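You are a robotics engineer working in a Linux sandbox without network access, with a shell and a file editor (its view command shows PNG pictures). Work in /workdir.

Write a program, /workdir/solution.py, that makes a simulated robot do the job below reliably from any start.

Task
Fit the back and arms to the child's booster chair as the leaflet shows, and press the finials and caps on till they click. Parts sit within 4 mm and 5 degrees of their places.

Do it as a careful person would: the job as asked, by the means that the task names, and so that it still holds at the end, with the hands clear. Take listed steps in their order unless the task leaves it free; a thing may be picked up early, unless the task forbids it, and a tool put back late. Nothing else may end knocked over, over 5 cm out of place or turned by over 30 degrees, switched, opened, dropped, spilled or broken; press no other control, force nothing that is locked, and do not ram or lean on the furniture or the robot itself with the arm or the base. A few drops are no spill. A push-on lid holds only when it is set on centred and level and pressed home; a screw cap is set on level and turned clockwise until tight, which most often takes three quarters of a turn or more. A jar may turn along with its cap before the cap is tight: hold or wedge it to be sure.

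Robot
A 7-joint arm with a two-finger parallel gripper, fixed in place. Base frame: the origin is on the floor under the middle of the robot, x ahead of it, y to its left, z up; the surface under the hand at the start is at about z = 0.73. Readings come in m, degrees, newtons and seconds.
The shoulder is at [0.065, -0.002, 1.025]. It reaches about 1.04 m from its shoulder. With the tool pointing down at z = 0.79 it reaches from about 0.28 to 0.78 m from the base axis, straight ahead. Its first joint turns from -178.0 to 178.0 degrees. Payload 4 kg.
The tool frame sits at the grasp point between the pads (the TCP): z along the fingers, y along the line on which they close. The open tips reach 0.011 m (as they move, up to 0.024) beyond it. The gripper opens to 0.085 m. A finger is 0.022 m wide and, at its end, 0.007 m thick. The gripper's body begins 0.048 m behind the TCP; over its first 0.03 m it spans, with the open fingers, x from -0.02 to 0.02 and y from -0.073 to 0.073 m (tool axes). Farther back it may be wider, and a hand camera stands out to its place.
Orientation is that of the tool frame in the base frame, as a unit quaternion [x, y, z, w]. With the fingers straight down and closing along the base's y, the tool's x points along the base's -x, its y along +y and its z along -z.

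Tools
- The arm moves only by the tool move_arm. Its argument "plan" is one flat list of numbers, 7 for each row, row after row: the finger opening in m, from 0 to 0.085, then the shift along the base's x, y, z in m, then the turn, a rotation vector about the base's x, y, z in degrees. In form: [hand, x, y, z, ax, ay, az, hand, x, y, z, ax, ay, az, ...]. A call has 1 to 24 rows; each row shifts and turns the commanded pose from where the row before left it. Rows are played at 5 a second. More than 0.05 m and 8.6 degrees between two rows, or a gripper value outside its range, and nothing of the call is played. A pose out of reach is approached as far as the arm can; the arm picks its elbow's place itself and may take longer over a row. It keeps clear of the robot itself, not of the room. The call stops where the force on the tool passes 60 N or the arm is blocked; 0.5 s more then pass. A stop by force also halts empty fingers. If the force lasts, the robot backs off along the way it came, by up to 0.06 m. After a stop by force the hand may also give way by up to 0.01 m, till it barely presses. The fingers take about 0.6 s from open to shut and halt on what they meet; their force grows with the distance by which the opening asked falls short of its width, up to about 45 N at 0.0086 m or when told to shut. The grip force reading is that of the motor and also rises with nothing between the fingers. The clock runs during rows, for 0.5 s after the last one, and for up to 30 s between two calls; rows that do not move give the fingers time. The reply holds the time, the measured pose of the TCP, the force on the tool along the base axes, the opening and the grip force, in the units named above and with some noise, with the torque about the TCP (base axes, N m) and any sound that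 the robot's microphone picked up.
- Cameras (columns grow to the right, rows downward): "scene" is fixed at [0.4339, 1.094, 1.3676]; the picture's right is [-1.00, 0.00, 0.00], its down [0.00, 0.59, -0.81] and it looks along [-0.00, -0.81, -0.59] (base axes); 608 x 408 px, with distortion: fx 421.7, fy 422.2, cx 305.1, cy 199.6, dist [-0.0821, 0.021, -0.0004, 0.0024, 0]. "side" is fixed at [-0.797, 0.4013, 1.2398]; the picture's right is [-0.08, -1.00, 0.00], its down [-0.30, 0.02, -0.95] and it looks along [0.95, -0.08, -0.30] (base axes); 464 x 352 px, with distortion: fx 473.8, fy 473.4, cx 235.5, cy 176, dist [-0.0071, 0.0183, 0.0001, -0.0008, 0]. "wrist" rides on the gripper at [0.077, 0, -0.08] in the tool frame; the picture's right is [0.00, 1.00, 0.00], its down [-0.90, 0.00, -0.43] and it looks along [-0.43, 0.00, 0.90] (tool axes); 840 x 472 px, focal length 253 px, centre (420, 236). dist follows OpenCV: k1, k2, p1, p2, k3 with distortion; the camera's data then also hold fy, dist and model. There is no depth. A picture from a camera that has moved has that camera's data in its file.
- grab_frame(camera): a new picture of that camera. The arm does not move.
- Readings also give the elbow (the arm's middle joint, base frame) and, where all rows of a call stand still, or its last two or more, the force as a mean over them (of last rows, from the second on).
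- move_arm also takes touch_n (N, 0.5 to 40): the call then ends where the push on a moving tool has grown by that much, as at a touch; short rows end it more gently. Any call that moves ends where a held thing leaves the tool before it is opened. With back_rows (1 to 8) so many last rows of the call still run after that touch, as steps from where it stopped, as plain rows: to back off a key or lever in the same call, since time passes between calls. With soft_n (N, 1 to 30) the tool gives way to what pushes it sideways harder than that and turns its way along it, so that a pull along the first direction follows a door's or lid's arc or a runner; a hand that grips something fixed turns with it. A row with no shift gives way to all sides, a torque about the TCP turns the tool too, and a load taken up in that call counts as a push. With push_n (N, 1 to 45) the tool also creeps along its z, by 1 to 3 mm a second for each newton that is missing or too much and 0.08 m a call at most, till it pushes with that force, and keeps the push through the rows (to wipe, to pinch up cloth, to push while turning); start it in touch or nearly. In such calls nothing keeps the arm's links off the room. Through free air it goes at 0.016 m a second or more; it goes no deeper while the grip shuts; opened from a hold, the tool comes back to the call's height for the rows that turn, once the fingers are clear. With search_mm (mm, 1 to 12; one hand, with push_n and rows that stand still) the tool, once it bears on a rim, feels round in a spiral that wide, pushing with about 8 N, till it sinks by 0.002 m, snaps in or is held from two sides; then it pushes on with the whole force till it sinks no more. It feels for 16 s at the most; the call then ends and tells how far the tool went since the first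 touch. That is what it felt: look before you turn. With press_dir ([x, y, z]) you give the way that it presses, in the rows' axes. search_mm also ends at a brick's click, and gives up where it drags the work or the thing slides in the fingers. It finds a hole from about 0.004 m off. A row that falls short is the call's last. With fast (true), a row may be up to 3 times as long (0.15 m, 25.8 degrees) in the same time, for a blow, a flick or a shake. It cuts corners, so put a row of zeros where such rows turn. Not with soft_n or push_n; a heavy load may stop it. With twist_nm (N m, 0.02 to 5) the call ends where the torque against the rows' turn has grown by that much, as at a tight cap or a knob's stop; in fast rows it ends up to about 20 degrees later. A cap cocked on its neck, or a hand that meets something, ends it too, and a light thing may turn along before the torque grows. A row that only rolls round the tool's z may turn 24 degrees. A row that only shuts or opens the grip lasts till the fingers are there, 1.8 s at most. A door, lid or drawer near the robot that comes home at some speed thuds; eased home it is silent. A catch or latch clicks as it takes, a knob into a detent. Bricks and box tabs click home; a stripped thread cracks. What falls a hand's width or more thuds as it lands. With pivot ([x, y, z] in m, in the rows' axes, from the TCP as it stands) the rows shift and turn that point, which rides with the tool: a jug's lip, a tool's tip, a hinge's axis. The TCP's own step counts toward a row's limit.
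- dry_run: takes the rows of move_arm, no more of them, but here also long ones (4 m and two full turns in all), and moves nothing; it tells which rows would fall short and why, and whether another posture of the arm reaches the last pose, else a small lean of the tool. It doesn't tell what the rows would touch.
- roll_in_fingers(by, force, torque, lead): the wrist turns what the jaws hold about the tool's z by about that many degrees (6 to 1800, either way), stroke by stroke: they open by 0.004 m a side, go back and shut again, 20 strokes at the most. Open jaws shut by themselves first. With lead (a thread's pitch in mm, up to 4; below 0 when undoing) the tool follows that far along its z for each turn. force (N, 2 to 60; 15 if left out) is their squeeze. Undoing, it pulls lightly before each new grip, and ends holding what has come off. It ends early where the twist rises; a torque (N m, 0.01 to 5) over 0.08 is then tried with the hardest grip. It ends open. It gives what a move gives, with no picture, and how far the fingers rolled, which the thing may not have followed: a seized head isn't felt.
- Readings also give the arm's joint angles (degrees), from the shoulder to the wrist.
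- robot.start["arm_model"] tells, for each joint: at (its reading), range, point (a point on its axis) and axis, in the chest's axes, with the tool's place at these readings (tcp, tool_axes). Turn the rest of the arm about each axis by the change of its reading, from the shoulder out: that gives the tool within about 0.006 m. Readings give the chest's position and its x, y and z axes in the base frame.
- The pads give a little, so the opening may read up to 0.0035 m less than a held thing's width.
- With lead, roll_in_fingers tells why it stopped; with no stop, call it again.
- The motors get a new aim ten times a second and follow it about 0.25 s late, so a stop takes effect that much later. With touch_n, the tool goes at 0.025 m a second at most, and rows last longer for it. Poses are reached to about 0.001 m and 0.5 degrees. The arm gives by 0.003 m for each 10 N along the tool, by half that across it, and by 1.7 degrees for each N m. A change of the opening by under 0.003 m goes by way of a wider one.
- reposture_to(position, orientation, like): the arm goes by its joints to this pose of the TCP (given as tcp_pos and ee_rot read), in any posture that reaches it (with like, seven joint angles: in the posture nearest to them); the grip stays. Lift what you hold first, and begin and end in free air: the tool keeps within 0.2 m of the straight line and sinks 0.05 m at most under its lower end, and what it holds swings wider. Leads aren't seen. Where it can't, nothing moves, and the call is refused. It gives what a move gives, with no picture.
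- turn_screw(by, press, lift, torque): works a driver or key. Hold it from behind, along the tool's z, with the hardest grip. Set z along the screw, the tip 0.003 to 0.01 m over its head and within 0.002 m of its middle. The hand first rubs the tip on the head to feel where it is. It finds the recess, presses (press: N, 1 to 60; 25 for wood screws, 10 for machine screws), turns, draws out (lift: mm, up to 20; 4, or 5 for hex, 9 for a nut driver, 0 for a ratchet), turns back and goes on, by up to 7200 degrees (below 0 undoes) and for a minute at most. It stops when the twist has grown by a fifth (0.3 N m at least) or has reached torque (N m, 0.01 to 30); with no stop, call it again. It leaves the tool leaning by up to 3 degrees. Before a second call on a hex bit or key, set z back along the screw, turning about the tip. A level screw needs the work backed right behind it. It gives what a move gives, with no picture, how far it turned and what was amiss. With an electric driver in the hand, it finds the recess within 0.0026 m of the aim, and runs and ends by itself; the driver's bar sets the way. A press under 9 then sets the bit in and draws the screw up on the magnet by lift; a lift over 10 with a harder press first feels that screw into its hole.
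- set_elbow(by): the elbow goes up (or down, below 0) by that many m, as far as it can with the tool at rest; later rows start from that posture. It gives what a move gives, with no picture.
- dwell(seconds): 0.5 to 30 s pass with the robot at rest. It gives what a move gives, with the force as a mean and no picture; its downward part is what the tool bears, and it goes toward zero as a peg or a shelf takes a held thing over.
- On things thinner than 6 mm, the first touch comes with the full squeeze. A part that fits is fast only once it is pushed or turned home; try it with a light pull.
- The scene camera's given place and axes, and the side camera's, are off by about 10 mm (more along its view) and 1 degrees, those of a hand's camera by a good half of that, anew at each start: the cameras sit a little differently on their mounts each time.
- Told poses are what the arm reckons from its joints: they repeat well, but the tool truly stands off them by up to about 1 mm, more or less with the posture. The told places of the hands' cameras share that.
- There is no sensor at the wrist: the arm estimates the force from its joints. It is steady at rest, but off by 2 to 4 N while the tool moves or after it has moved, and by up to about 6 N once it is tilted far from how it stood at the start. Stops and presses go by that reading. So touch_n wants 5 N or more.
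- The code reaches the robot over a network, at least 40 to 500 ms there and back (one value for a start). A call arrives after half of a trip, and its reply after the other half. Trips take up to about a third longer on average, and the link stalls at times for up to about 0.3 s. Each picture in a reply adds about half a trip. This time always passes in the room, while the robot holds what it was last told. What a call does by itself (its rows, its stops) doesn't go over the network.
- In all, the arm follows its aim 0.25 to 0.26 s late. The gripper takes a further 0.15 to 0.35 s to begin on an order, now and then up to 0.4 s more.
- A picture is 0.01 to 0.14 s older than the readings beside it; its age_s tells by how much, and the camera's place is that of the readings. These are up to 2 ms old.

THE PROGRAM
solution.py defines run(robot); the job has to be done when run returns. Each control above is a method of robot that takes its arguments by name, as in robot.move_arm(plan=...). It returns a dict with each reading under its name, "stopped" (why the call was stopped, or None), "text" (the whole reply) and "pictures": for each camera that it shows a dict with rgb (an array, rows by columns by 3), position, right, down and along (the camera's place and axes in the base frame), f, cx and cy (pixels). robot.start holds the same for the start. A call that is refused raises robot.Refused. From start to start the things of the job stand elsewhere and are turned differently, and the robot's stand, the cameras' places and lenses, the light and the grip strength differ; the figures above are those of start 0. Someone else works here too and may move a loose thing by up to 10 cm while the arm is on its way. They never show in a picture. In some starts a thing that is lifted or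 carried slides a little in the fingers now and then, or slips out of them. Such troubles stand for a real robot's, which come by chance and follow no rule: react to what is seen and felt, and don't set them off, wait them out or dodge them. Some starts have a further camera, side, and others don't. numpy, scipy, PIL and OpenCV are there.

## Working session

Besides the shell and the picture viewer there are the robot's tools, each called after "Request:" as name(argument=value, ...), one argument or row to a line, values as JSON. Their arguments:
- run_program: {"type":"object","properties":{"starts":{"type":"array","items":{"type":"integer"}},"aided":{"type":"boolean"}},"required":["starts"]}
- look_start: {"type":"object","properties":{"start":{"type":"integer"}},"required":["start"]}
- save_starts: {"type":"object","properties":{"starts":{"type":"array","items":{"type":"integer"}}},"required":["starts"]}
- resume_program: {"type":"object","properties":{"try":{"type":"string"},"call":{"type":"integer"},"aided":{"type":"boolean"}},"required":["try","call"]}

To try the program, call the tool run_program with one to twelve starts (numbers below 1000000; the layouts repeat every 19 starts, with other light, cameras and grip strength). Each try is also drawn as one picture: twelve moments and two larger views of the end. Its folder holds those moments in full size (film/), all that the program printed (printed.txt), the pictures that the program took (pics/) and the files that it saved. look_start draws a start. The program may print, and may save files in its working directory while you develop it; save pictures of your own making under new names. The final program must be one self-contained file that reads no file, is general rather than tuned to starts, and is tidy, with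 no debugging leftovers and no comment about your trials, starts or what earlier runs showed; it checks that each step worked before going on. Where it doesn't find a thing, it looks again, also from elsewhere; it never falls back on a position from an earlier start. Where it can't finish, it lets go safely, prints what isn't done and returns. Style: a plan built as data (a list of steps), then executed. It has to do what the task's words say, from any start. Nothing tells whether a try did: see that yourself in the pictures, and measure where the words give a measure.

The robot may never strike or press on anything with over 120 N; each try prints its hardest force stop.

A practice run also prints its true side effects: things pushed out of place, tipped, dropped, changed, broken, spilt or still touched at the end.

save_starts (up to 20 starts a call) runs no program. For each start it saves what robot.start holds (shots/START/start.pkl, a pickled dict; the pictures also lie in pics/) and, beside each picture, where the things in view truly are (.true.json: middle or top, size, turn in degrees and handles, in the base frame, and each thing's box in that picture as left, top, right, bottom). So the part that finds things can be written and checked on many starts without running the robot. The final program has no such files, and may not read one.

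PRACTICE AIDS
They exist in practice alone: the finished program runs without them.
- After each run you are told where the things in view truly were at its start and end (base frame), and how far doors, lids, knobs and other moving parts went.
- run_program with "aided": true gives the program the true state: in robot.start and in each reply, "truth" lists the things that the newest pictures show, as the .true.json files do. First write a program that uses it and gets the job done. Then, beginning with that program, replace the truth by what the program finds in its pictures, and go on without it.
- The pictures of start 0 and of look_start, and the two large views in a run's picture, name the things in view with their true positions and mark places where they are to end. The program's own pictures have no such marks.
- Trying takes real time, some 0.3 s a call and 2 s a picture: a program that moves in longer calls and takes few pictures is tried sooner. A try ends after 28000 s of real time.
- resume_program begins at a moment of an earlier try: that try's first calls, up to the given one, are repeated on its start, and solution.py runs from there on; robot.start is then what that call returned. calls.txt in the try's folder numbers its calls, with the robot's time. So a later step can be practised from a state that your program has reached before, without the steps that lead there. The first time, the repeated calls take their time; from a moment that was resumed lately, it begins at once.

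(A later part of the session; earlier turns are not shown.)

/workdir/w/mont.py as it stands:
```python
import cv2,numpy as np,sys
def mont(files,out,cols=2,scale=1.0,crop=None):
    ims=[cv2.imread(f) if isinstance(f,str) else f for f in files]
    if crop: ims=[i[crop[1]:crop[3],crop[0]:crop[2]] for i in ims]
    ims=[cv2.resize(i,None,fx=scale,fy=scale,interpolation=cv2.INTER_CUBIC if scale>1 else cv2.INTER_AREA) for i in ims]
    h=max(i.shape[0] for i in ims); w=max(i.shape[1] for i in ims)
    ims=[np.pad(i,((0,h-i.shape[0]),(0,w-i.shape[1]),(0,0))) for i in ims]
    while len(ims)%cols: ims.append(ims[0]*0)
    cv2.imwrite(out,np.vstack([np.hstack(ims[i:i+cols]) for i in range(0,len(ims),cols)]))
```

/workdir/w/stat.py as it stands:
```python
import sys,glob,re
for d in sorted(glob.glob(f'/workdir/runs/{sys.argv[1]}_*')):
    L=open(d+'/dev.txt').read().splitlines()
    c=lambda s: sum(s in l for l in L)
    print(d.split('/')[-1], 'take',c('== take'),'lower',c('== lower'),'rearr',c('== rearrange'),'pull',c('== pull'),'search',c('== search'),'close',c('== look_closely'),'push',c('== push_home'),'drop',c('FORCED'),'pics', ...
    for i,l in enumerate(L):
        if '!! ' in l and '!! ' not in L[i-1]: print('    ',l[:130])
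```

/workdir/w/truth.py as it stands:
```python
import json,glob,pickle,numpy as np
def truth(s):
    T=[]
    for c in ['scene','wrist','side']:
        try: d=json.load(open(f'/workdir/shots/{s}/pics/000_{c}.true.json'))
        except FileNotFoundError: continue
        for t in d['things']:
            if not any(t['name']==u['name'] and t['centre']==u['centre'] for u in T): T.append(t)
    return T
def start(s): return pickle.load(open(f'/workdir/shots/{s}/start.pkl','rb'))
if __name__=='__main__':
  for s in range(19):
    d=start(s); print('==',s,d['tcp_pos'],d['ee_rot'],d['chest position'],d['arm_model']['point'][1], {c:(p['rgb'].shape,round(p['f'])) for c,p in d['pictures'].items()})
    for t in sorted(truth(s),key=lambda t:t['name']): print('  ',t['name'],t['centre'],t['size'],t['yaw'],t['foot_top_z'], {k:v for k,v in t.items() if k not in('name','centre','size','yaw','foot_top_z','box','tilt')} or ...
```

Request:
run_program(
  starts=[158,172,173,174,175,176,177,178,179,180,181,182],
  aided=true,
)

```text
start 158: the program ran to its end; ended at 636 s after 389 calls; force stops 0; side effects: none; picture: runs/035_start158/film.png
truly, at the start (base frame, m): booster chair seat middle [0.472, 0.514, 0.759], turned -137.0 degrees; chair back post middle [0.635, 0.344, 0.844], turned -53.0 degrees; chair back post middle [0.606, 0.382, 0.844], turned -53.0 degrees; chair arm post middle [0.476, 0.223, 0.795], turned -53.0 degrees; chair arm post middle [0.447, 0.261, 0.795], turned -53.0 degrees; chair spindle middle [0.596, 0.314, 0.826], turned -53.0 degrees; chair spindle middle [0.566, 0.352, 0.826], turned -53.0 degrees; chair spindle middle [0.556, 0.284, 0.826], turned -53.0 degrees; chair spindle middle [0.527, 0.322, 0.826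], turned -53.0 degrees; chair spindle middle [0.516, 0.253, 0.826], turned -53.0 degrees; chair armrest middle [0.447, 0.769, 0.736], turned -42.0 degrees; chair armrest middle [0.325, 0.73, 0.736], turned -41.0 degrees; red crest rail middle [0.661, 0.239, 0.747], turned -135.0 degrees; red chair finial middle [0.337, 0.358, 0.741], turned -47.0 degrees; red chair finial middle [0.161, 0.53, 0.741], turned 78.0 degrees; dark armrest cap middle [0.213, 0.483, 0.738], turned 17.0 degrees
truly, at the end (base frame, m): booster chair seat middle [0.393, 0.437, 0.759], turned -136.0 degrees; chair back post middle [0.379, 0.296, 0.864], turned -45.0 degrees; chair back post middle [0.535, 0.445, 0.864], turned -35.0 degrees; chair arm post middle [0.275, 0.404, 0.815], turned -16.0 degrees; chair arm post middle [0.431, 0.553, 0.815], turned -32.0 degrees; chair spindle middle [0.509, 0.42, 0.846], turned -61.0 degrees; chair spindle middle [0.405, 0.32, 0.846], turned -77.0 degrees; chair spindle middle [0.483, 0.395, 0.846], turned -47.0 degrees; chair spindle middle [0.431, 0.345, 0.846], turned -77.0 degrees; chair spindle middle [0.457, 0.37, 0.846], turned -32.0 degrees; chair armrest middle [0.322, 0.355, 0.857], turned -136.0 degrees; chair armrest middle [0.478, 0.504, 0.857], turned -136.0 degrees; red crest rail middle [0.457, 0.37, 0.943], turned -136.0 degrees; red chair finial middle [0.535, 0.445, 0.971], turned -63.0 degrees; red chair finial middle [0.379, 0.296, 0.971], turned 31.0 degrees; dark armrest cap middle [0.275, 0.404, 0.872], turned -15.0 degrees
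finished 635.7

start 172: the program ran to its end; ended at 787 s after 462 calls; force stops 0; side effects: none; picture: runs/035_start172/film.png
truly, at the start (base frame, m): booster chair seat middle [0.391, 0.461, 0.759], turned -136.0 degrees; chair back post middle [0.549, 0.321, 0.844], turned -37.0 degrees; chair back post middle [0.51, 0.35, 0.844], turned -37.0 degrees; chair arm post middle [0.429, 0.161, 0.795], turned -37.0 degrees; chair arm post middle [0.39, 0.19, 0.795], turned -37.0 degrees; chair spindle middle [0.519, 0.281, 0.826], turned -37.0 degrees; chair spindle middle [0.48, 0.31, 0.826], turned -37.0 degrees; chair spindle middle [0.489, 0.241, 0.826], turned -37.0 degrees; chair spindle middle [0.45, 0.27, 0.826], turned -37.0 degrees; chair spindle middle [0.459, 0.201, 0.826], turned -37.0 degrees; chair armrest middle [0.305, 0.717, 0.736], turned -48.0 degrees; chair armrest middle [0.142, 0.62, 0.736], turned 33.0 degrees; red crest rail middle [0.586, 0.223, 0.747], turned 46.0 degrees; red chair finial middle [0.265, 0.283, 0.741], turned -27.0 degrees; red chair finial middle [0.196, 0.418, 0.741], turned 69.0 degrees; dark armrest cap middle [0.25, 0.331, 0.738], turned -41.0 degrees
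truly, at the end (base frame, m): booster chair seat middle [0.391, 0.461, 0.759], turned -136.0 degrees; chair back post middle [0.377, 0.319, 0.864], turned -32.0 degrees; chair back post middle [0.533, 0.469, 0.864], turned -33.0 degrees; chair arm post middle [0.429, 0.578, 0.815], turned 1.0 degrees; chair arm post middle [0.273, 0.427, 0.815], turned 0.0 degrees; chair spindle middle [0.429, 0.369, 0.846], turned -2.0 degrees; chair spindle middle [0.455, 0.394, 0.846], turned -31.0 degrees; chair spindle middle [0.507, 0.444, 0.846], turned -31.0 degrees; chair spindle middle [0.481, 0.419, 0.846], turned -16.0 degrees; chair spindle middle [0.403, 0.344, 0.846], turned 14.0 degrees; chair armrest middle [0.32, 0.378, 0.857], turned -136.0 degrees; chair armrest middle [0.476, 0.528, 0.857], turned -136.0 degrees; red crest rail middle [0.455, 0.395, 0.943], turned 44.0 degrees; red chair finial middle [0.533, 0.469, 0.971], turned -118.0 degrees; red chair finial middle [0.377, 0.319, 0.971], turned 66.0 degrees; dark armrest cap middle [0.273, 0.427, 0.872], turned -133.0 degrees
Trying to lay the parts out within reach: the cap is not where it was.
Trying to fit the cap at 108 mm: no cap was found.
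finished 786.5

start 173: the program ran to its end; ended at 412 s after 222 calls; force stops 0; side effects: none; picture: runs/035_start173/film.png
truly, at the start (base frame, m): booster chair seat middle [0.34, 0.482, 0.759], turned -45.0 degrees; chair back post middle [0.574, 0.41, 0.844], turned -44.0 degrees; chair back post middle [0.54, 0.443, 0.844], turned -44.0 degrees; chair arm post middle [0.435, 0.266, 0.795], turned -44.0 degrees; chair arm post middle [0.401, 0.3, 0.795], turned -44.0 degrees; chair spindle middle [0.539, 0.374, 0.826], turned -44.0 degrees; chair spindle middle [0.505, 0.407, 0.826], turned -44.0 degrees; chair spindle middle [0.505, 0.338, 0.826], turned -44.0 degrees; chair spindle middle [0.47, 0.371, 0.826], turned -44.0 degrees; chair spindle middle [0.47, 0.302, 0.826], turned -44.0 degrees; chair armrest middle [0.325, 0.713, 0.736], turned -52.0 degrees; chair armrest middle [0.255, 0.757, 0.736], turned -47.0 degrees; red crest rail middle [0.596, 0.294, 0.747], turned 59.0 degrees; red chair finial middle [0.192, 0.58, 0.741], turned 86.0 degrees; red chair finial middle [0.277, 0.279, 0.741], turned -107.0 degrees; dark armrest cap middle [0.434, 0.638, 0.738], turned -125.0 degrees
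truly, at the end (base frame, m): booster chair seat middle [0.253, 0.395, 0.759], turned -46.0 degrees; chair back post middle [0.395, 0.382, 0.864], turned -33.0 degrees; chair back post middle [0.244, 0.537, 0.864], turned -16.0 degrees; chair arm post middle [0.287, 0.277, 0.815], turned -31.0 degrees; chair arm post middle [0.137, 0.432, 0.815], turned -24.0 degrees; chair spindle middle [0.54, 0.374, 0.826], turned -44.0 degrees; chair spindle middle [0.505, 0.407, 0.826], turned -44.0 degrees; chair spindle middle [0.505, 0.337, 0.826], turned -44.0 degrees; chair spindle middle [0.47, 0.371, 0.826], turned -44.0 degrees; chair spindle middle [0.471, 0.301, 0.826], turned -44.0 degrees; chair armrest middle [0.185, 0.479, 0.857], turned -46.0 degrees; chair armrest middle [0.248, 0.759, 0.736], turned -47.0 degrees; red crest rail middle [0.596, 0.294, 0.747], turned 59.0 degrees; red chair finial middle [0.192, 0.58, 0.741], turned 86.0 degrees; red chair finial middle [0.357, 0.238, 0.741], turned -128.0 degrees; dark armrest cap middle [0.434, 0.638, 0.738], turned -125.0 degrees
Trying to fit the armrest at 108 mm: the part slipped out of the fingers.
Trying to fit the armrest at 108 mm: there is no way to bring the armrest to its place.
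Trying to fit the armrest at 108 mm: there is no way to bring the armrest to its place.
Trying to fit the armrest at 108 mm: there is no way to bring the armrest to its place.
GAVE UP at step 8 411.7

start 174: the program ran to its end; ended at 650 s after 367 calls; force stops 0; side effects: none; picture: runs/035_start174/film.png
truly, at the start (base frame, m): booster chair seat middle [0.488, 0.411, 0.759], turned -46.0 degrees; chair back post middle [0.673, 0.278, 0.844], turned -48.0 degrees; chair back post middle [0.641, 0.314, 0.844], turned -48.0 degrees; chair arm post middle [0.525, 0.144, 0.795], turned -48.0 degrees; chair arm post middle [0.492, 0.18, 0.795], turned -48.0 degrees; chair spindle middle [0.636, 0.245, 0.826], turned -48.0 degrees; chair spindle middle [0.604, 0.28, 0.826], turned -48.0 degrees; chair spindle middle [0.599, 0.211, 0.826], turned -48.0 degrees; chair spindle middle [0.567, 0.247, 0.826], turned -48.0 degrees; chair spindle middle [0.562, 0.178, 0.826], turned -48.0 degrees; chair armrest middle [0.246, 0.519, 0.736], turned 58.0 degrees; chair armrest middle [0.407, 0.65, 0.736], turned -25.0 degrees; red crest rail middle [0.736, 0.227, 0.747], turned 57.0 degrees; red chair finial middle [0.328, 0.321, 0.741], turned 69.0 degrees; red chair finial middle [0.414, 0.25, 0.741], turned -32.0 degrees; dark armrest cap middle [0.236, 0.374, 0.738], turned 167.0 degrees
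truly, at the end (base frame, m): booster chair seat middle [0.454, 0.378, 0.759], turned -46.0 degrees; chair back post middle [0.595, 0.365, 0.864], turned -46.0 degrees; chair back post middle [0.444, 0.52, 0.864], turned -16.0 degrees; chair arm post middle [0.337, 0.415, 0.815], turned 0.0 degrees; chair arm post middle [0.487, 0.26, 0.815], turned -47.0 degrees; chair spindle middle [0.545, 0.417, 0.846], turned -91.0 degrees; chair spindle middle [0.519, 0.442, 0.846], turned -31.0 degrees; chair spindle middle [0.469, 0.494, 0.846], turned -92.0 degrees; chair spindle middle [0.494, 0.468, 0.846], turned 28.0 degrees; chair spindle middle [0.57, 0.391, 0.846], turned 44.0 degrees; chair armrest middle [0.536, 0.308, 0.857], turned -46.0 degrees; chair armrest middle [0.385, 0.462, 0.857], turned -46.0 degrees; red crest rail middle [0.52, 0.443, 0.943], turned -46.0 degrees; red chair finial middle [0.595, 0.365, 0.971], turned 100.0 degrees; red chair finial middle [0.444, 0.52, 0.971], turned -15.0 degrees; dark armrest cap middle [0.337, 0.415, 0.872], turned 167.0 degrees
finished 649.3

start 175: the program ran to its end; ended at 665 s after 388 calls; force stops 0; side effects: none; picture: runs/035_start175/film.png
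truly, at the start (base frame, m): booster chair seat middle [0.411, 0.411, 0.759], turned -45.0 degrees; chair back post middle [0.652, 0.309, 0.844], turned -47.0 degrees; chair back post middle [0.62, 0.345, 0.844], turned -47.0 degrees; chair arm post middle [0.505, 0.174, 0.795], turned -47.0 degrees; chair arm post middle [0.473, 0.209, 0.795], turned -47.0 degrees; chair spindle middle [0.616, 0.275, 0.826], turned -47.0 degrees; chair spindle middle [0.583, 0.311, 0.826], turned -47.0 degrees; chair spindle middle [0.579, 0.241, 0.826], turned -47.0 degrees; chair spindle middle [0.546, 0.277, 0.826], turned -47.0 degrees; chair spindle middle [0.542, 0.208, 0.826], turned -47.0 degrees; chair armrest middle [0.565, 0.491, 0.736], turned -134.0 degrees; chair armrest middle [0.355, 0.65, 0.736], turned -75.0 degrees; red crest rail middle [0.667, 0.235, 0.747], turned 39.0 degrees; red chair finial middle [0.234, 0.36, 0.741], turned 40.0 degrees; red chair finial middle [0.285, 0.526, 0.741], turned -48.0 degrees; dark armrest cap middle [0.263, 0.304, 0.738], turned 91.0 degrees
truly, at the end (base frame, m): booster chair seat middle [0.368, 0.369, 0.759], turned -45.0 degrees; chair back post middle [0.51, 0.357, 0.864], turned -32.0 degrees; chair back post middle [0.358, 0.511, 0.864], turned -20.0 degrees; chair arm post middle [0.402, 0.251, 0.815], turned -30.0 degrees; chair arm post middle [0.251, 0.405, 0.815], turned -18.0 degrees; chair spindle middle [0.484, 0.382, 0.846], turned 30.0 degrees; chair spindle middle [0.459, 0.408, 0.846], turned 29.0 degrees; chair spindle middle [0.408, 0.459, 0.846], turned 29.0 degrees; chair spindle middle [0.433, 0.434, 0.846], turned -32.0 degrees; chair spindle middle [0.383, 0.485, 0.846], turned -92.0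 degrees; chair armrest middle [0.451, 0.299, 0.857], turned -45.0 degrees; chair armrest middle [0.299, 0.453, 0.857], turned -46.0 degrees; red crest rail middle [0.434, 0.434, 0.943], turned 135.0 degrees; red chair finial middle [0.358, 0.511, 0.971], turned 39.0 degrees; red chair finial middle [0.51, 0.357, 0.971], turned -36.0 degrees; dark armrest cap middle [0.402, 0.251, 0.872], turned 65.0 degrees
finished 664.3

start 176: the program ran to its end; ended at 601 s after 371 calls; force stops 0; side effects: none; picture: runs/035_start176/film.png
truly, at the start (base frame, m): booster chair seat middle [0.459, 0.592, 0.759], turned -124.0 degrees; chair back post middle [0.633, 0.449, 0.844], turned -42.0 degrees; chair back post middle [0.598, 0.481, 0.844], turned -42.0 degrees; chair arm post middle [0.5, 0.299, 0.795], turned -42.0 degrees; chair arm post middle [0.464, 0.331, 0.795], turned -42.0 degrees; chair spindle middle [0.6, 0.411, 0.826], turned -42.0 degrees; chair spindle middle [0.564, 0.443, 0.826], turned -42.0 degrees; chair spindle middle [0.567, 0.374, 0.826], turned -42.0 degrees; chair spindle middle [0.531, 0.406, 0.826], turned -42.0 degrees; chair spindle middle [0.533, 0.337, 0.826], turned -42.0 degrees; chair armrest middle [0.148, 0.675, 0.736], turned 77.0 degrees; chair armrest middle [0.305, 0.774, 0.736], turned -62.0 degrees; red crest rail middle [0.685, 0.383, 0.747], turned -144.0 degrees; red chair finial middle [0.283, 0.444, 0.741], turned -151.0 degrees; red chair finial middle [0.404, 0.297, 0.741], turned 108.0 degrees; dark armrest cap middle [0.232, 0.488, 0.738], turned -164.0 degrees
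truly, at the end (base frame, m): booster chair seat middle [0.372, 0.458, 0.759], turned -123.0 degrees; chair back post middle [0.39, 0.317, 0.864], turned -34.0 degrees; chair back post middle [0.509, 0.497, 0.864], turned -34.0 degrees; chair arm post middle [0.383, 0.58, 0.815], turned -19.0 degrees; chair arm post middle [0.264, 0.4, 0.815], turned -19.0 degrees; chair spindle middle [0.489, 0.467, 0.846], turned -35.0 degrees; chair spindle middle [0.409, 0.347, 0.846], turned -64.0 degrees; chair spindle middle [0.469, 0.437, 0.846], turned -34.0 degrees; chair spindle middle [0.429, 0.377, 0.846], turned -49.0 degrees; chair spindle middle [0.449, 0.407, 0.846], turned -34.0 degrees; chair armrest middle [0.44, 0.543, 0.857], turned -123.0 degrees; chair armrest middle [0.321, 0.362, 0.857], turned -124.0 degrees; red crest rail middle [0.449, 0.407, 0.943], turned -123.0 degrees; red chair finial middle [0.508, 0.497, 0.971], turned -170.0 degrees; red chair finial middle [0.39, 0.317, 0.971], turned 84.0 degrees; dark armrest cap middle [0.383, 0.58, 0.872], turned -168.0 degrees
finished 600.5

start 177: the program ran to its end; ended at 552 s after 355 calls; force stops 0; side effects: none; picture: runs/035_start177/film.png
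truly, at the start (base frame, m): booster chair seat middle [0.472, 0.514, 0.759], turned -137.0 degrees; chair back post middle [0.635, 0.344, 0.844], turned -53.0 degrees; chair back post middle [0.606, 0.382, 0.844], turned -53.0 degrees; chair arm post middle [0.476, 0.223, 0.795], turned -53.0 degrees; chair arm post middle [0.447, 0.261, 0.795], turned -53.0 degrees; chair spindle middle [0.596, 0.314, 0.826], turned -53.0 degrees; chair spindle middle [0.566, 0.352, 0.826], turned -53.0 degrees; chair spindle middle [0.556, 0.284, 0.826], turned -53.0 degrees; chair spindle middle [0.527, 0.322, 0.826], turned -53.0 degrees; chair spindle middle [0.516, 0.253, 0.826], turned -53.0 degrees; chair armrest middle [0.447, 0.769, 0.736], turned -42.0 degrees; chair armrest middle [0.325, 0.73, 0.736], turned -41.0 degrees; red crest rail middle [0.661, 0.239, 0.747], turned -135.0 degrees; red chair finial middle [0.337, 0.358, 0.741], turned -47.0 degrees; red chair finial middle [0.161, 0.53, 0.741], turned 78.0 degrees; dark armrest cap middle [0.213, 0.483, 0.738], turned 17.0 degrees
truly, at the end (base frame, m): booster chair seat middle [0.394, 0.438, 0.759], turned -137.0 degrees; chair back post middle [0.379, 0.297, 0.864], turned -47.0 degrees; chair back post middle [0.536, 0.446, 0.864], turned -32.0 degrees; chair arm post middle [0.276, 0.406, 0.815], turned -17.0 degrees; chair arm post middle [0.433, 0.555, 0.815], turned -32.0 degrees; chair spindle middle [0.405, 0.322, 0.846], turned -77.0 degrees; chair spindle middle [0.51, 0.421, 0.846], turned -61.0 degrees; chair spindle middle [0.484, 0.396, 0.846], turned -47.0 degrees; chair spindle middle [0.431, 0.346, 0.846], turned -77.0 degrees; chair spindle middle [0.457, 0.371, 0.846], turned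 -32.0 degrees; chair armrest middle [0.323, 0.357, 0.857], turned -136.0 degrees; chair armrest middle [0.48, 0.505, 0.857], turned -136.0 degrees; red crest rail middle [0.458, 0.371, 0.943], turned -137.0 degrees; red chair finial middle [0.536, 0.446, 0.971], turned -64.0 degrees; red chair finial middle [0.379, 0.297, 0.971], turned 32.0 degrees; dark armrest cap middle [0.276, 0.406, 0.872], turned -14.0 degrees
finished 551.9

start 178: the program ran to its end; ended at 713 s after 385 calls; force stops 0; side effects: none; picture: runs/035_start178/film.png
truly, at the start (base frame, m): booster chair seat middle [0.711, 0.098, 0.759], turned -91.0 degrees; chair back post middle [0.785, -0.12, 0.844], turned -74.0 degrees; chair back post middle [0.771, -0.074, 0.844], turned -74.0 degrees; chair arm post middle [0.592, -0.175, 0.795], turned -74.0 degrees; chair arm post middle [0.579, -0.129, 0.795], turned -74.0 degrees; chair spindle middle [0.737, -0.134, 0.826], turned -74.0 degrees; chair spindle middle [0.723, -0.087, 0.826], turned -74.0 degrees; chair spindle middle [0.689, -0.147, 0.826], turned -74.0 degrees; chair spindle middle [0.675, -0.101, 0.826], turned -74.0 degrees; chair spindle middle [0.641, -0.161, 0.826], turned -74.0 degrees; chair armrest middle [0.777, 0.274, 0.736], turned -82.0 degrees; chair armrest middle [0.698, 0.355, 0.736], turned -83.0 degrees; red crest rail middle [0.649, -0.241, 0.747], turned -6.0 degrees; red chair finial middle [0.546, 0.075, 0.741], turned -172.0 degrees; red chair finial middle [0.513, 0.266, 0.741], turned -114.0 degrees; dark armrest cap middle [0.495, -0.042, 0.738], turned 121.0 degrees
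truly, at the end (base frame, m): booster chair seat middle [0.611, 0.1, 0.759], turned -91.0 degrees; chair back post middle [0.701, -0.011, 0.864], turned -61.0 degrees; chair back post middle [0.706, 0.205, 0.864], turned -61.0 degrees; chair arm post middle [0.55, -0.007, 0.815], turned -47.0 degrees; chair arm post middle [0.556, 0.209, 0.815], turned -31.0 degrees; chair spindle middle [0.701, 0.025, 0.846], turned -136.0 degrees; chair spindle middle [0.705, 0.169, 0.846], turned 29.0 degrees; chair spindle middle [0.704, 0.133, 0.846], turned 0.0 degrees; chair spindle middle [0.702, 0.061, 0.846], turned 1.0 degrees; chair spindle middle [0.703, 0.097, 0.846], turned -43.0 degrees; chair armrest middle [0.618, -0.008, 0.857], turned -91.0 degrees; chair armrest middle [0.624, 0.207, 0.857], turned -91.0 degrees; red crest rail middle [0.703, 0.097, 0.943], turned 89.0 degrees; red chair finial middle [0.706, 0.205, 0.971], turned -158.0 degrees; red chair finial middle [0.701, -0.011, 0.971], turned -71.0 degrees; dark armrest cap middle [0.556, 0.209, 0.872], turned 135.0 degrees
Trying to fit the armrest at -108 mm: the armrest is not between the fingers.
finished 712.5

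start 179: the program ran to its end; ended at 755 s after 456 calls; force stops 0; side effects: none; picture: runs/035_start179/film.png
truly, at the start (base frame, m): booster chair seat middle [0.374, 0.442, 0.759], turned -45.0 degrees; chair back post middle [0.623, 0.361, 0.844], turned -44.0 degrees; chair back post middle [0.589, 0.395, 0.844], turned -44.0 degrees; chair arm post middle [0.483, 0.218, 0.795], turned -44.0 degrees; chair arm post middle [0.449, 0.252, 0.795], turned -44.0 degrees; chair spindle middle [0.588, 0.326, 0.826], turned -44.0 degrees; chair spindle middle [0.554, 0.359, 0.826], turned -44.0 degrees; chair spindle middle [0.553, 0.29, 0.826], turned -44.0 degrees; chair spindle middle [0.519, 0.323, 0.826], turned -44.0 degrees; chair spindle middle [0.518, 0.254, 0.826], turned -44.0 degrees; chair armrest middle [0.537, 0.533, 0.736], turned -147.0 degrees; chair armrest middle [0.343, 0.746, 0.736], turned -47.0 degrees; red crest rail middle [0.611, 0.24, 0.747], turned 33.0 degrees; red chair finial middle [0.13, 0.545, 0.741], turned 91.0 degrees; red chair finial middle [0.177, 0.37, 0.741], turned 151.0 degrees; dark armrest cap middle [0.212, 0.537, 0.738], turned 18.0 degrees
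truly, at the end (base frame, m): booster chair seat middle [0.332, 0.401, 0.759], turned -46.0 degrees; chair back post middle [0.473, 0.388, 0.864], turned -31.0 degrees; chair back post middle [0.322, 0.543, 0.864], turned -14.0 degrees; chair arm post middle [0.366, 0.284, 0.815], turned -31.0 degrees; chair arm post middle [0.215, 0.438, 0.815], turned 0.0 degrees; chair spindle middle [0.423, 0.44, 0.846], turned 29.0 degrees; chair spindle middle [0.347, 0.517, 0.846], turned -91.0 degrees; chair spindle middle [0.448, 0.414, 0.846], turned 30.0 degrees; chair spindle middle [0.398, 0.465, 0.846], turned -16.0 degrees; chair spindle middle [0.373, 0.491, 0.846], turned 29.0 degrees; chair armrest middle [0.415, 0.331, 0.857], turned -46.0 degrees; chair armrest middle [0.264, 0.486, 0.857], turned -46.0 degrees; red crest rail middle [0.398, 0.466, 0.943], turned 134.0 degrees; red chair finial middle [0.322, 0.543, 0.971], turned 75.0 degrees; red chair finial middle [0.473, 0.388, 0.971], turned 52.0 degrees; dark armrest cap middle [0.366, 0.284, 0.872], turned -43.0 degrees
Trying to fit the finial at -108 mm: the hand met something on its way to the finial.
finished 754.6

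start 180: the program ran to its end; ended at 485 s after 316 calls; force stops 0; side effects: none; picture: runs/035_start180/film.png
truly, at the start (base frame, m): booster chair seat middle [0.415, 0.397, 0.759], turned -43.0 degrees; chair back post middle [0.627, 0.268, 0.844], turned -45.0 degrees; chair back post middle [0.594, 0.302, 0.844], turned -45.0 degrees; chair arm post middle [0.485, 0.127, 0.795], turned -45.0 degrees; chair arm post middle [0.451, 0.162, 0.795], turned -45.0 degrees; chair spindle middle [0.592, 0.233, 0.826], turned -45.0 degrees; chair spindle middle [0.558, 0.267, 0.826], turned -45.0 degrees; chair spindle middle [0.556, 0.198, 0.826], turned -45.0 degrees; chair spindle middle [0.522, 0.232, 0.826], turned -45.0 degrees; chair spindle middle [0.521, 0.162, 0.826], turned -45.0 degrees; chair armrest middle [0.376, 0.621, 0.736], turned -54.0 degrees; chair armrest middle [0.238, 0.607, 0.736], turned -47.0 degrees; red crest rail middle [0.712, 0.219, 0.747], turned 41.0 degrees; red chair finial middle [0.122, 0.454, 0.741], turned 143.0 degrees; red chair finial middle [0.596, 0.463, 0.741], turned -124.0 degrees; dark armrest cap middle [0.211, 0.485, 0.738], turned 87.0 degrees
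truly, at the end (base frame, m): booster chair seat middle [0.415, 0.397, 0.759], turned -43.0 degrees; chair back post middle [0.557, 0.391, 0.864], turned -44.0 degrees; chair back post middle [0.4, 0.538, 0.864], turned -12.0 degrees; chair arm post middle [0.454, 0.281, 0.815], turned -28.0 degrees; chair arm post middle [0.297, 0.429, 0.815], turned 2.0 degrees; chair spindle middle [0.504, 0.439, 0.846], turned -73.0 degrees; chair spindle middle [0.426, 0.514, 0.846], turned -88.0 degrees; chair spindle middle [0.452, 0.489, 0.846], turned 47.0 degrees; chair spindle middle [0.478, 0.464, 0.846], turned -28.0 degrees; chair spindle middle [0.531, 0.415, 0.846], turned 47.0 degrees; chair armrest middle [0.501, 0.331, 0.857], turned -43.0 degrees; chair armrest middle [0.343, 0.479, 0.857], turned -43.0 degrees; red crest rail middle [0.478, 0.465, 0.943], turned 137.0 degrees; red chair finial middle [0.4, 0.538, 0.971], turned 133.0 degrees; red chair finial middle [0.557, 0.391, 0.971], turned -108.0 degrees; dark armrest cap middle [0.297, 0.429, 0.872], turned 74.0 degrees
finished 485.2

start 181: the program ran to its end; ended at 542 s after 333 calls; force stops 0; side effects: none; picture: runs/035_start181/film.png
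truly, at the start (base frame, m): booster chair seat middle [0.404, 0.454, 0.759], turned -43.0 degrees; chair back post middle [0.601, 0.31, 0.844], turned -47.0 degrees; chair back post middle [0.568, 0.345, 0.844], turned -47.0 degrees; chair arm post middle [0.455, 0.173, 0.795], turned -47.0 degrees; chair arm post middle [0.422, 0.208, 0.795], turned -47.0 degrees; chair spindle middle [0.564, 0.276, 0.826], turned -47.0 degrees; chair spindle middle [0.531, 0.311, 0.826], turned -47.0 degrees; chair spindle middle [0.528, 0.241, 0.826], turned -47.0 degrees; chair spindle middle [0.495, 0.276, 0.826], turned -47.0 degrees; chair spindle middle [0.492, 0.207, 0.826], turned -47.0 degrees; chair armrest middle [0.325, 0.621, 0.736], turned -43.0 degrees; chair armrest middle [0.124, 0.577, 0.736], turned 111.0 degrees; red crest rail middle [0.596, 0.193, 0.747], turned -134.0 degrees; red chair finial middle [0.191, 0.388, 0.741], turned -158.0 degrees; red chair finial middle [0.437, 0.658, 0.741], turned -84.0 degrees; dark armrest cap middle [0.195, 0.496, 0.738], turned 85.0 degrees
truly, at the end (base frame, m): booster chair seat middle [0.404, 0.454, 0.759], turned -43.0 degrees; chair back post middle [0.546, 0.449, 0.864], turned -28.0 degrees; chair back post middle [0.387, 0.595, 0.864], turned -13.0 degrees; chair arm post middle [0.444, 0.339, 0.815], turned -28.0 degrees; chair arm post middle [0.285, 0.484, 0.815], turned -13.0 degrees; chair spindle middle [0.493, 0.497, 0.846], turned 32.0 degrees; chair spindle middle [0.439, 0.546, 0.846], turned -73.0 degrees; chair spindle middle [0.413, 0.571, 0.846], turned 47.0 degrees; chair spindle middle [0.466, 0.522, 0.846], turned -28.0 degrees; chair spindle middle [0.519, 0.473, 0.846], turned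 32.0 degrees; chair armrest middle [0.49, 0.388, 0.857], turned -43.0 degrees; chair armrest middle [0.331, 0.534, 0.857], turned -43.0 degrees; red crest rail middle [0.466, 0.522, 0.943], turned 137.0 degrees; red chair finial middle [0.546, 0.449, 0.971], turned -126.0 degrees; red chair finial middle [0.387, 0.595, 0.971], turned -81.0 degrees; dark armrest cap middle [0.444, 0.339, 0.872], turned 13.0 degrees
finished 541.6

start 182: the program ran to its end; ended at 559 s after 359 calls; force stops 0; side effects: none; picture: runs/035_start182/film.png
truly, at the start (base frame, m): booster chair seat middle [0.308, 0.466, 0.759], turned -45.0 degrees; chair back post middle [0.589, 0.356, 0.844], turned -48.0 degrees; chair back post middle [0.557, 0.392, 0.844], turned -48.0 degrees; chair arm post middle [0.441, 0.222, 0.795], turned -48.0 degrees; chair arm post middle [0.409, 0.258, 0.795], turned -48.0 degrees; chair spindle middle [0.552, 0.323, 0.826], turned -48.0 degrees; chair spindle middle [0.52, 0.358, 0.826], turned -48.0 degrees; chair spindle middle [0.515, 0.289, 0.826], turned -48.0 degrees; chair spindle middle [0.483, 0.325, 0.826], turned -48.0 degrees; chair spindle middle [0.478, 0.256, 0.826], turned -48.0 degrees; chair armrest middle [0.302, 0.696, 0.736], turned -42.0 degrees; chair armrest middle [0.223, 0.732, 0.736], turned -42.0 degrees; red crest rail middle [0.544, 0.552, 0.747], turned -25.0 degrees; red chair finial middle [0.142, 0.583, 0.741], turned 173.0 degrees; red chair finial middle [0.362, 0.619, 0.741], turned 161.0 degrees; dark armrest cap middle [0.179, 0.365, 0.738], turned -118.0 degrees
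truly, at the end (base frame, m): booster chair seat middle [0.356, 0.427, 0.759], turned -44.0 degrees; chair back post middle [0.498, 0.417, 0.864], turned -29.0 degrees; chair back post middle [0.343, 0.569, 0.864], turned -14.0 degrees; chair arm post middle [0.392, 0.31, 0.815], turned -29.0 degrees; chair arm post middle [0.238, 0.461, 0.815], turned -14.0 degrees; chair spindle middle [0.395, 0.518, 0.846], turned 31.0 degrees; chair spindle middle [0.472, 0.443, 0.846], turned 0.0 degrees; chair spindle middle [0.446, 0.468, 0.846], turned 31.0 degrees; chair spindle middle [0.369, 0.543, 0.846], turned -105.0 degrees; chair spindle middle [0.42, 0.493, 0.846], turned -14.0 degrees; chair armrest middle [0.286, 0.51, 0.857], turned -45.0 degrees; chair armrest middle [0.44, 0.359, 0.857], turned -45.0 degrees; red crest rail middle [0.421, 0.493, 0.943], turned 136.0 degrees; red chair finial middle [0.343, 0.568, 0.971], turned 160.0 degrees; red chair finial middle [0.498, 0.417, 0.971], turned 179.0 degrees; dark armrest cap middle [0.238, 0.461, 0.872], turned -117.0 degrees
Trying to lay the parts out within reach: the seat is not where it was.
finished 558.8
```

```bash
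cd /workdir && python3 w/stat.py 035; grep -n "==\|!!" runs/035_start173/dev.txt | tail -40; cat w/lib.py | head -70; cat w/sw.py
```

```text
035_start158 take 19 lower 16 rearr 3 pull 1 search 1 close 0 push 0 drop 0 pics 125 | [389 635.7]
035_start172 take 18 lower 16 rearr 2 pull 0 search 2 close 5 push 0 drop 0 pics 158 | [462 786.5]
     [ 18  52.7] !!  take the cap is not where it was
     [399 686.9] !!  fit no cap was found
035_start173 take 8 lower 5 rearr 10 pull 2 search 5 close 1 push 0 drop 0 pics 71 | [222 411.7]
     [114 209.1] !!  take the part slipped out of the fingers
     [195 358.7] !!  fit there is no way to bring the armrest to its place
     [207 380.0] !!  fit there is no way to bring the armrest to its place
     [220 403.1] !!  fit there is no way to bring the armrest to its place
035_start174 take 18 lower 16 rearr 2 pull 1 search 1 close 1 push 0 drop 0 pics 112 | [367 649.3]
035_start175 take 19 lower 16 rearr 4 pull 1 search 1 close 0 push 0 drop 0 pics 120 | [388 664.3]
035_start176 take 19 lower 16 rearr 3 pull 2 search 2 close 0 push 0 drop 0 pics 114 | [371 600.5]
035_start177 take 19 lower 16 rearr 4 pull 1 search 1 close 0 push 0 drop 0 pics 109 | [355 551.9]
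035_start178 take 19 lower 16 rearr 2 pull 1 search 2 close 1 push 0 drop 0 pics 120 | [385 712.5]
     [125 252.0] !!  take the armrest is not between the fingers
035_start179 take 18 lower 16 rearr 2 pull 1 search 2 close 4 push 1 drop 0 pics 149 | [456 754.6]
     [303 493.0] !!  take the hand met something on its way to the finial
035_start180 take 16 lower 16 rearr 0 pull 0 search 0 close 0 push 0 drop 0 pics 103 | [316 485.2]
035_start181 take 18 lower 16 rearr 2 pull 0 search 0 close 0 push 0 drop 0 pics 100 | [333 541.6]
035_start182 take 18 lower 16 rearr 3 pull 1 search 1 close 1 push 0 drop 0 pics 112 | [359 558.8]
     [ 28  64.4] !!  pull the seat is not where it was
224:[105 193.8] == let_go (state 36)  seat
227:[107 196.3] == verify (state 37) armrest
231:[108 196.3] == fit (state 38) armrest 
232:[108 196.3] == take (state 39) cost 5.6 armrest 0 None
239:[114 209.1] !!  take the part slipped out of the fingers
240:[114 209.1] !!  fit the part slipped out of the fingers
241:[114 209.1] == recover (state 40)
244:[116 212.3] == search (state 41)
257:[127 229.3] == look_closely (state 42) armrest
271:[138 249.4] == fit (state 43) armrest 
272:[138 249.4] == rearrange (state 44) armrest 
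273:[138 249.4] == rearrange (state 45) finial  
274:[138 249.4] == take (state 46) cost -0.6 finial 0 None
282:[145 269.2] == set_down (state 47) cost -0.6 finial 0 None
285:[147 273.5] == let_go (state 48)  None
288:[149 276.0] == rearrange (state 49) cap  
289:[149 276.0] == take (state 50) cost -1.3 cap 0 None
297:[156 291.4] == set_down (state 51) cost -1.3 cap 0 None
300:[158 296.9] == let_go (state 52)  None
303:[160 299.9] == pull (state 53) cost 0.9 seat None None
312:[168 316.2] == search (state 54)
324:[178 329.4] == rearrange (state 55) armrest 
325:[178 329.4] == pull (state 56) cost 0.9 seat None None
333:[185 345.8] == search (state 57)
345:[195 358.7] == rearrange (state 58) armrest 
346:[195 358.7] == rearrange (state 59) armrest 
347:[195 358.7] !!  fit there is no way to bring the armrest to its place
348:[195 358.7] == recover (state 60)
351:[197 367.2] == search (state 61)
363:[207 380.0] == fit (state 62) armrest 
364:[207 380.0] == rearrange (state 63) armrest 
365:[207 380.0] == rearrange (state 64) armrest 
366:[207 380.0] !!  fit there is no way to bring the armrest to its place
367:[207 380.0] == recover (state 65)
370:[209 388.7] == search (state 66)
383:[220 403.1] == fit (state 67) armrest 
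384:[220 403.1] == rearrange (state 68) armrest 
385:[220 403.1] == rearrange (state 69) armrest 
386:[220 403.1] !!  fit there is no way to bring the armrest to its place
387:[220 403.1] == give_up (state 70)
import sys,glob,pickle,json,os,time
sys.path.insert(0,'/workdir/w')
from mont import mont
from truth import truth,start
SRC=sorted(glob.glob('/workdir/src/*.py'))
import numpy as np; np.set_printoptions(suppress=True,linewidth=170)
for _f in SRC: exec(compile(open(_f).read(),_f,'exec'))
def mkview(l,mount=np.zeros(6)):
    v=View(l['pic'],mount,Pose(l['p'],l['R']).carry(hand_balls(l['gap']))); v.rgb=l['pic']['rgb']; v.name=l['name']; v.gap=l['gap']; return v
def load(f): return pickle.load(open(f,'rb'))
def survey(s,mount=np.zeros(6)):
    D=load(sorted(glob.glob(f'/workdir/runs/0[01][08]_start{s}/log.pkl'))[-1])
    return {l['name']:mkview(l,mount) for l in D['log']},D['start']
SV=[12,13,7,8,9,11,14,15,16,2,5,17]
def tr(s,n): return [t for t in truth(s%19) if n in t['name']]
def draw(view,items,k=3,pad=20,box=None,size=None,mask=True):
    """items: (kind,pose)"""
    E=[]
    for kind,pose in items:
        P,n,t=kind.edges(pose.local(view.pose.p)); E.append(view.pixels(pose(P)))
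    E=np.vstack(E); H,W=view.rgb.shape[:2]
    if box is None:
        I=E[(E[:,0]>0)&(E[:,0]<W)&(E[:,1]>0)&(E[:,1]<H)]
        if not len(I): I=np.array([[0,0],[W,H]])
        box=(max(int(I[:,0].min()-pad),0),max(int(I[:,1].min()-pad),0),min(int(I[:,0].max()+pad),W),min(int(I[:,1].max()+pad),H))
    if size: k=min(size[0]/(box[2]-box[0]),size[1]/(box[3]-box[1]))
    im=view.rgb[box[1]:box[3],box[0]:box[2],::-1].copy()
    if mask: im[view.free[box[1]:box[3],box[0]:box[2]]<0.5,0]|=64
    im=cv2.resize(im,None,fx=k,fy=k,interpolation=cv2.INTER_CUBIC)
    for p in (E-box[:2]+0.5)*k-0.5:
        if abs(p).max()<1e4: cv2.circle(im,(int(p[0]*16),int(p[1]*16)),14,(0,255,0),-1,cv2.LINE_AA,4)
    return im
def world_of(s):
    d=load('/workdir/w/worlds.pkl')[s]; K=Kinematics.__new__(Kinematics); K.__dict__.update(d['K']); W=World(); kinds={k.name:k for k in globals().values() if isinstance(k,Kind)}
    for n,p,R,h in d['things']:
        t=Thing(kinds[n],Pose(p,R),W.rack if h else None); W.things.append(t)
        if n=='seat': W.seat=t
        if n=='rack': W.rack=t
    G=W.ground=Ground.__new__(Ground); G.wall,G.edge,G.clutter,c,G.beyond=d['ground']; G.shoulder=K.shoulder; G.chart=Chart([],c+0.7,0.7,0.004)
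    return W,K
KINDS={k.name:k for k in list(globals().values()) if isinstance(k,Kind)}
class FakeArm(Arm):
    pose=gap=None
    def __init__(s): pass
def dev(run):
    f=glob.glob(f'/workdir/runs/{run}/dev.pkl'); assert len(f)==1,f
    return load(f[0])
def devworld(D,d):
    W=World(); W.mount=d['mount']; A=FakeArm(); A.pose=Pose(*d['tool']); A.gap=d['gap']; W.arm=A
    W.things=[Thing(KINDS[n],Pose(p,R)) for n,p,R,h,x in d['things']]
    for t,(n,p,R,h,x) in zip(W.things,d['things']): t.host=None if h is None else A if h=='arm' else W.things[h]; t.__dict__.update(x)
    W.seat=next(iter(W.all(SEAT)),None); W.rack=next(iter(W.all(RACK)),None); W.held=next(iter(W.guests(A)),None)
    if D['ground']:
        G=W.ground=Ground.__new__(Ground); G.wall,G.edge,G.clutter,c=D['ground'][:4]; G.shoulder=d['kin']['shoulder']; G.beyond,G.wall=(D['ground'][4],G.wall) if len(D['ground'])>4 else (G.wall,G.wall+.15); G.chart=Chart([],c+0.7,0.7,0.004)
    W.tidy=False; A.held_by=W.held and W.held.kind.grips[d.get('grip') or 0]
    W.kin=Kinematics.__new__(Kinematics); W.kin.__dict__.update(d['kin'])
    return W
def devview(D,i,mount=None):
    P=D['pics'][i]; pic=dict(P['cam'],rgb=cv2.imdecode(P['png'],1)); W=devworld(D,P['state'])
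    if P['tool'][0] is not None: W.arm.pose=Pose(P['tool'][0],Rotation.from_quat(P['tool'][1]).as_matrix())
    v=View(pic,W.mount if mount is None else mount,W.arm.pose.carry(hand_balls(W.arm.gap))) if P['camera']=='wrist' else View(pic)
    v.rgb=pic['rgb']; return v,W
from lib import *
from maps import wmap
S=load('stuck.pkl')
def stuck(key):
    d=S[key]; K=Kinematics.__new__(Kinematics); K.__dict__.update(d['K']); W=World()
    W.things=[Thing(KINDS[n],Pose(p,R)) for n,p,R,h,f in d['things']]
    for t,(n,p,R,h,f) in zip(W.things,d['things']):
        t.fitted=f
        if h is not None: t.put(Pose(p,R),W.things[h])
    W.seat=W.all(SEAT)[0]; W.rack=W.all(RACK)[0]
    G=W.ground=Ground.__new__(Ground); G.wall,G.edge,G.clutter,c,G.beyond=d['ground']; G.shoulder=K.shoulder; G.chart=Chart([],c+0.7,0.7,0.004)
    return W,K,W.things[-1]
if __name__=='__main__':
    ims=[]
    for key in S:
        W,K,t=stuck(key); P=Planner(W,K); pk=P.picks(t,True); print(key,t.kind.name,round(t.pose.lean),[round(float(c.min()),1) for g,c,*_ in pk])
        if not pk: ims.append(wmap(W,K,S=450,title=key,extra=[t]))
    while len(ims)%3: ims.append(0*ims[0])
    cv2.imwrite('a.png',np.vstack([np.hstack(ims[k:k+3]) for k in range(0,len(ims),3)]))
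```

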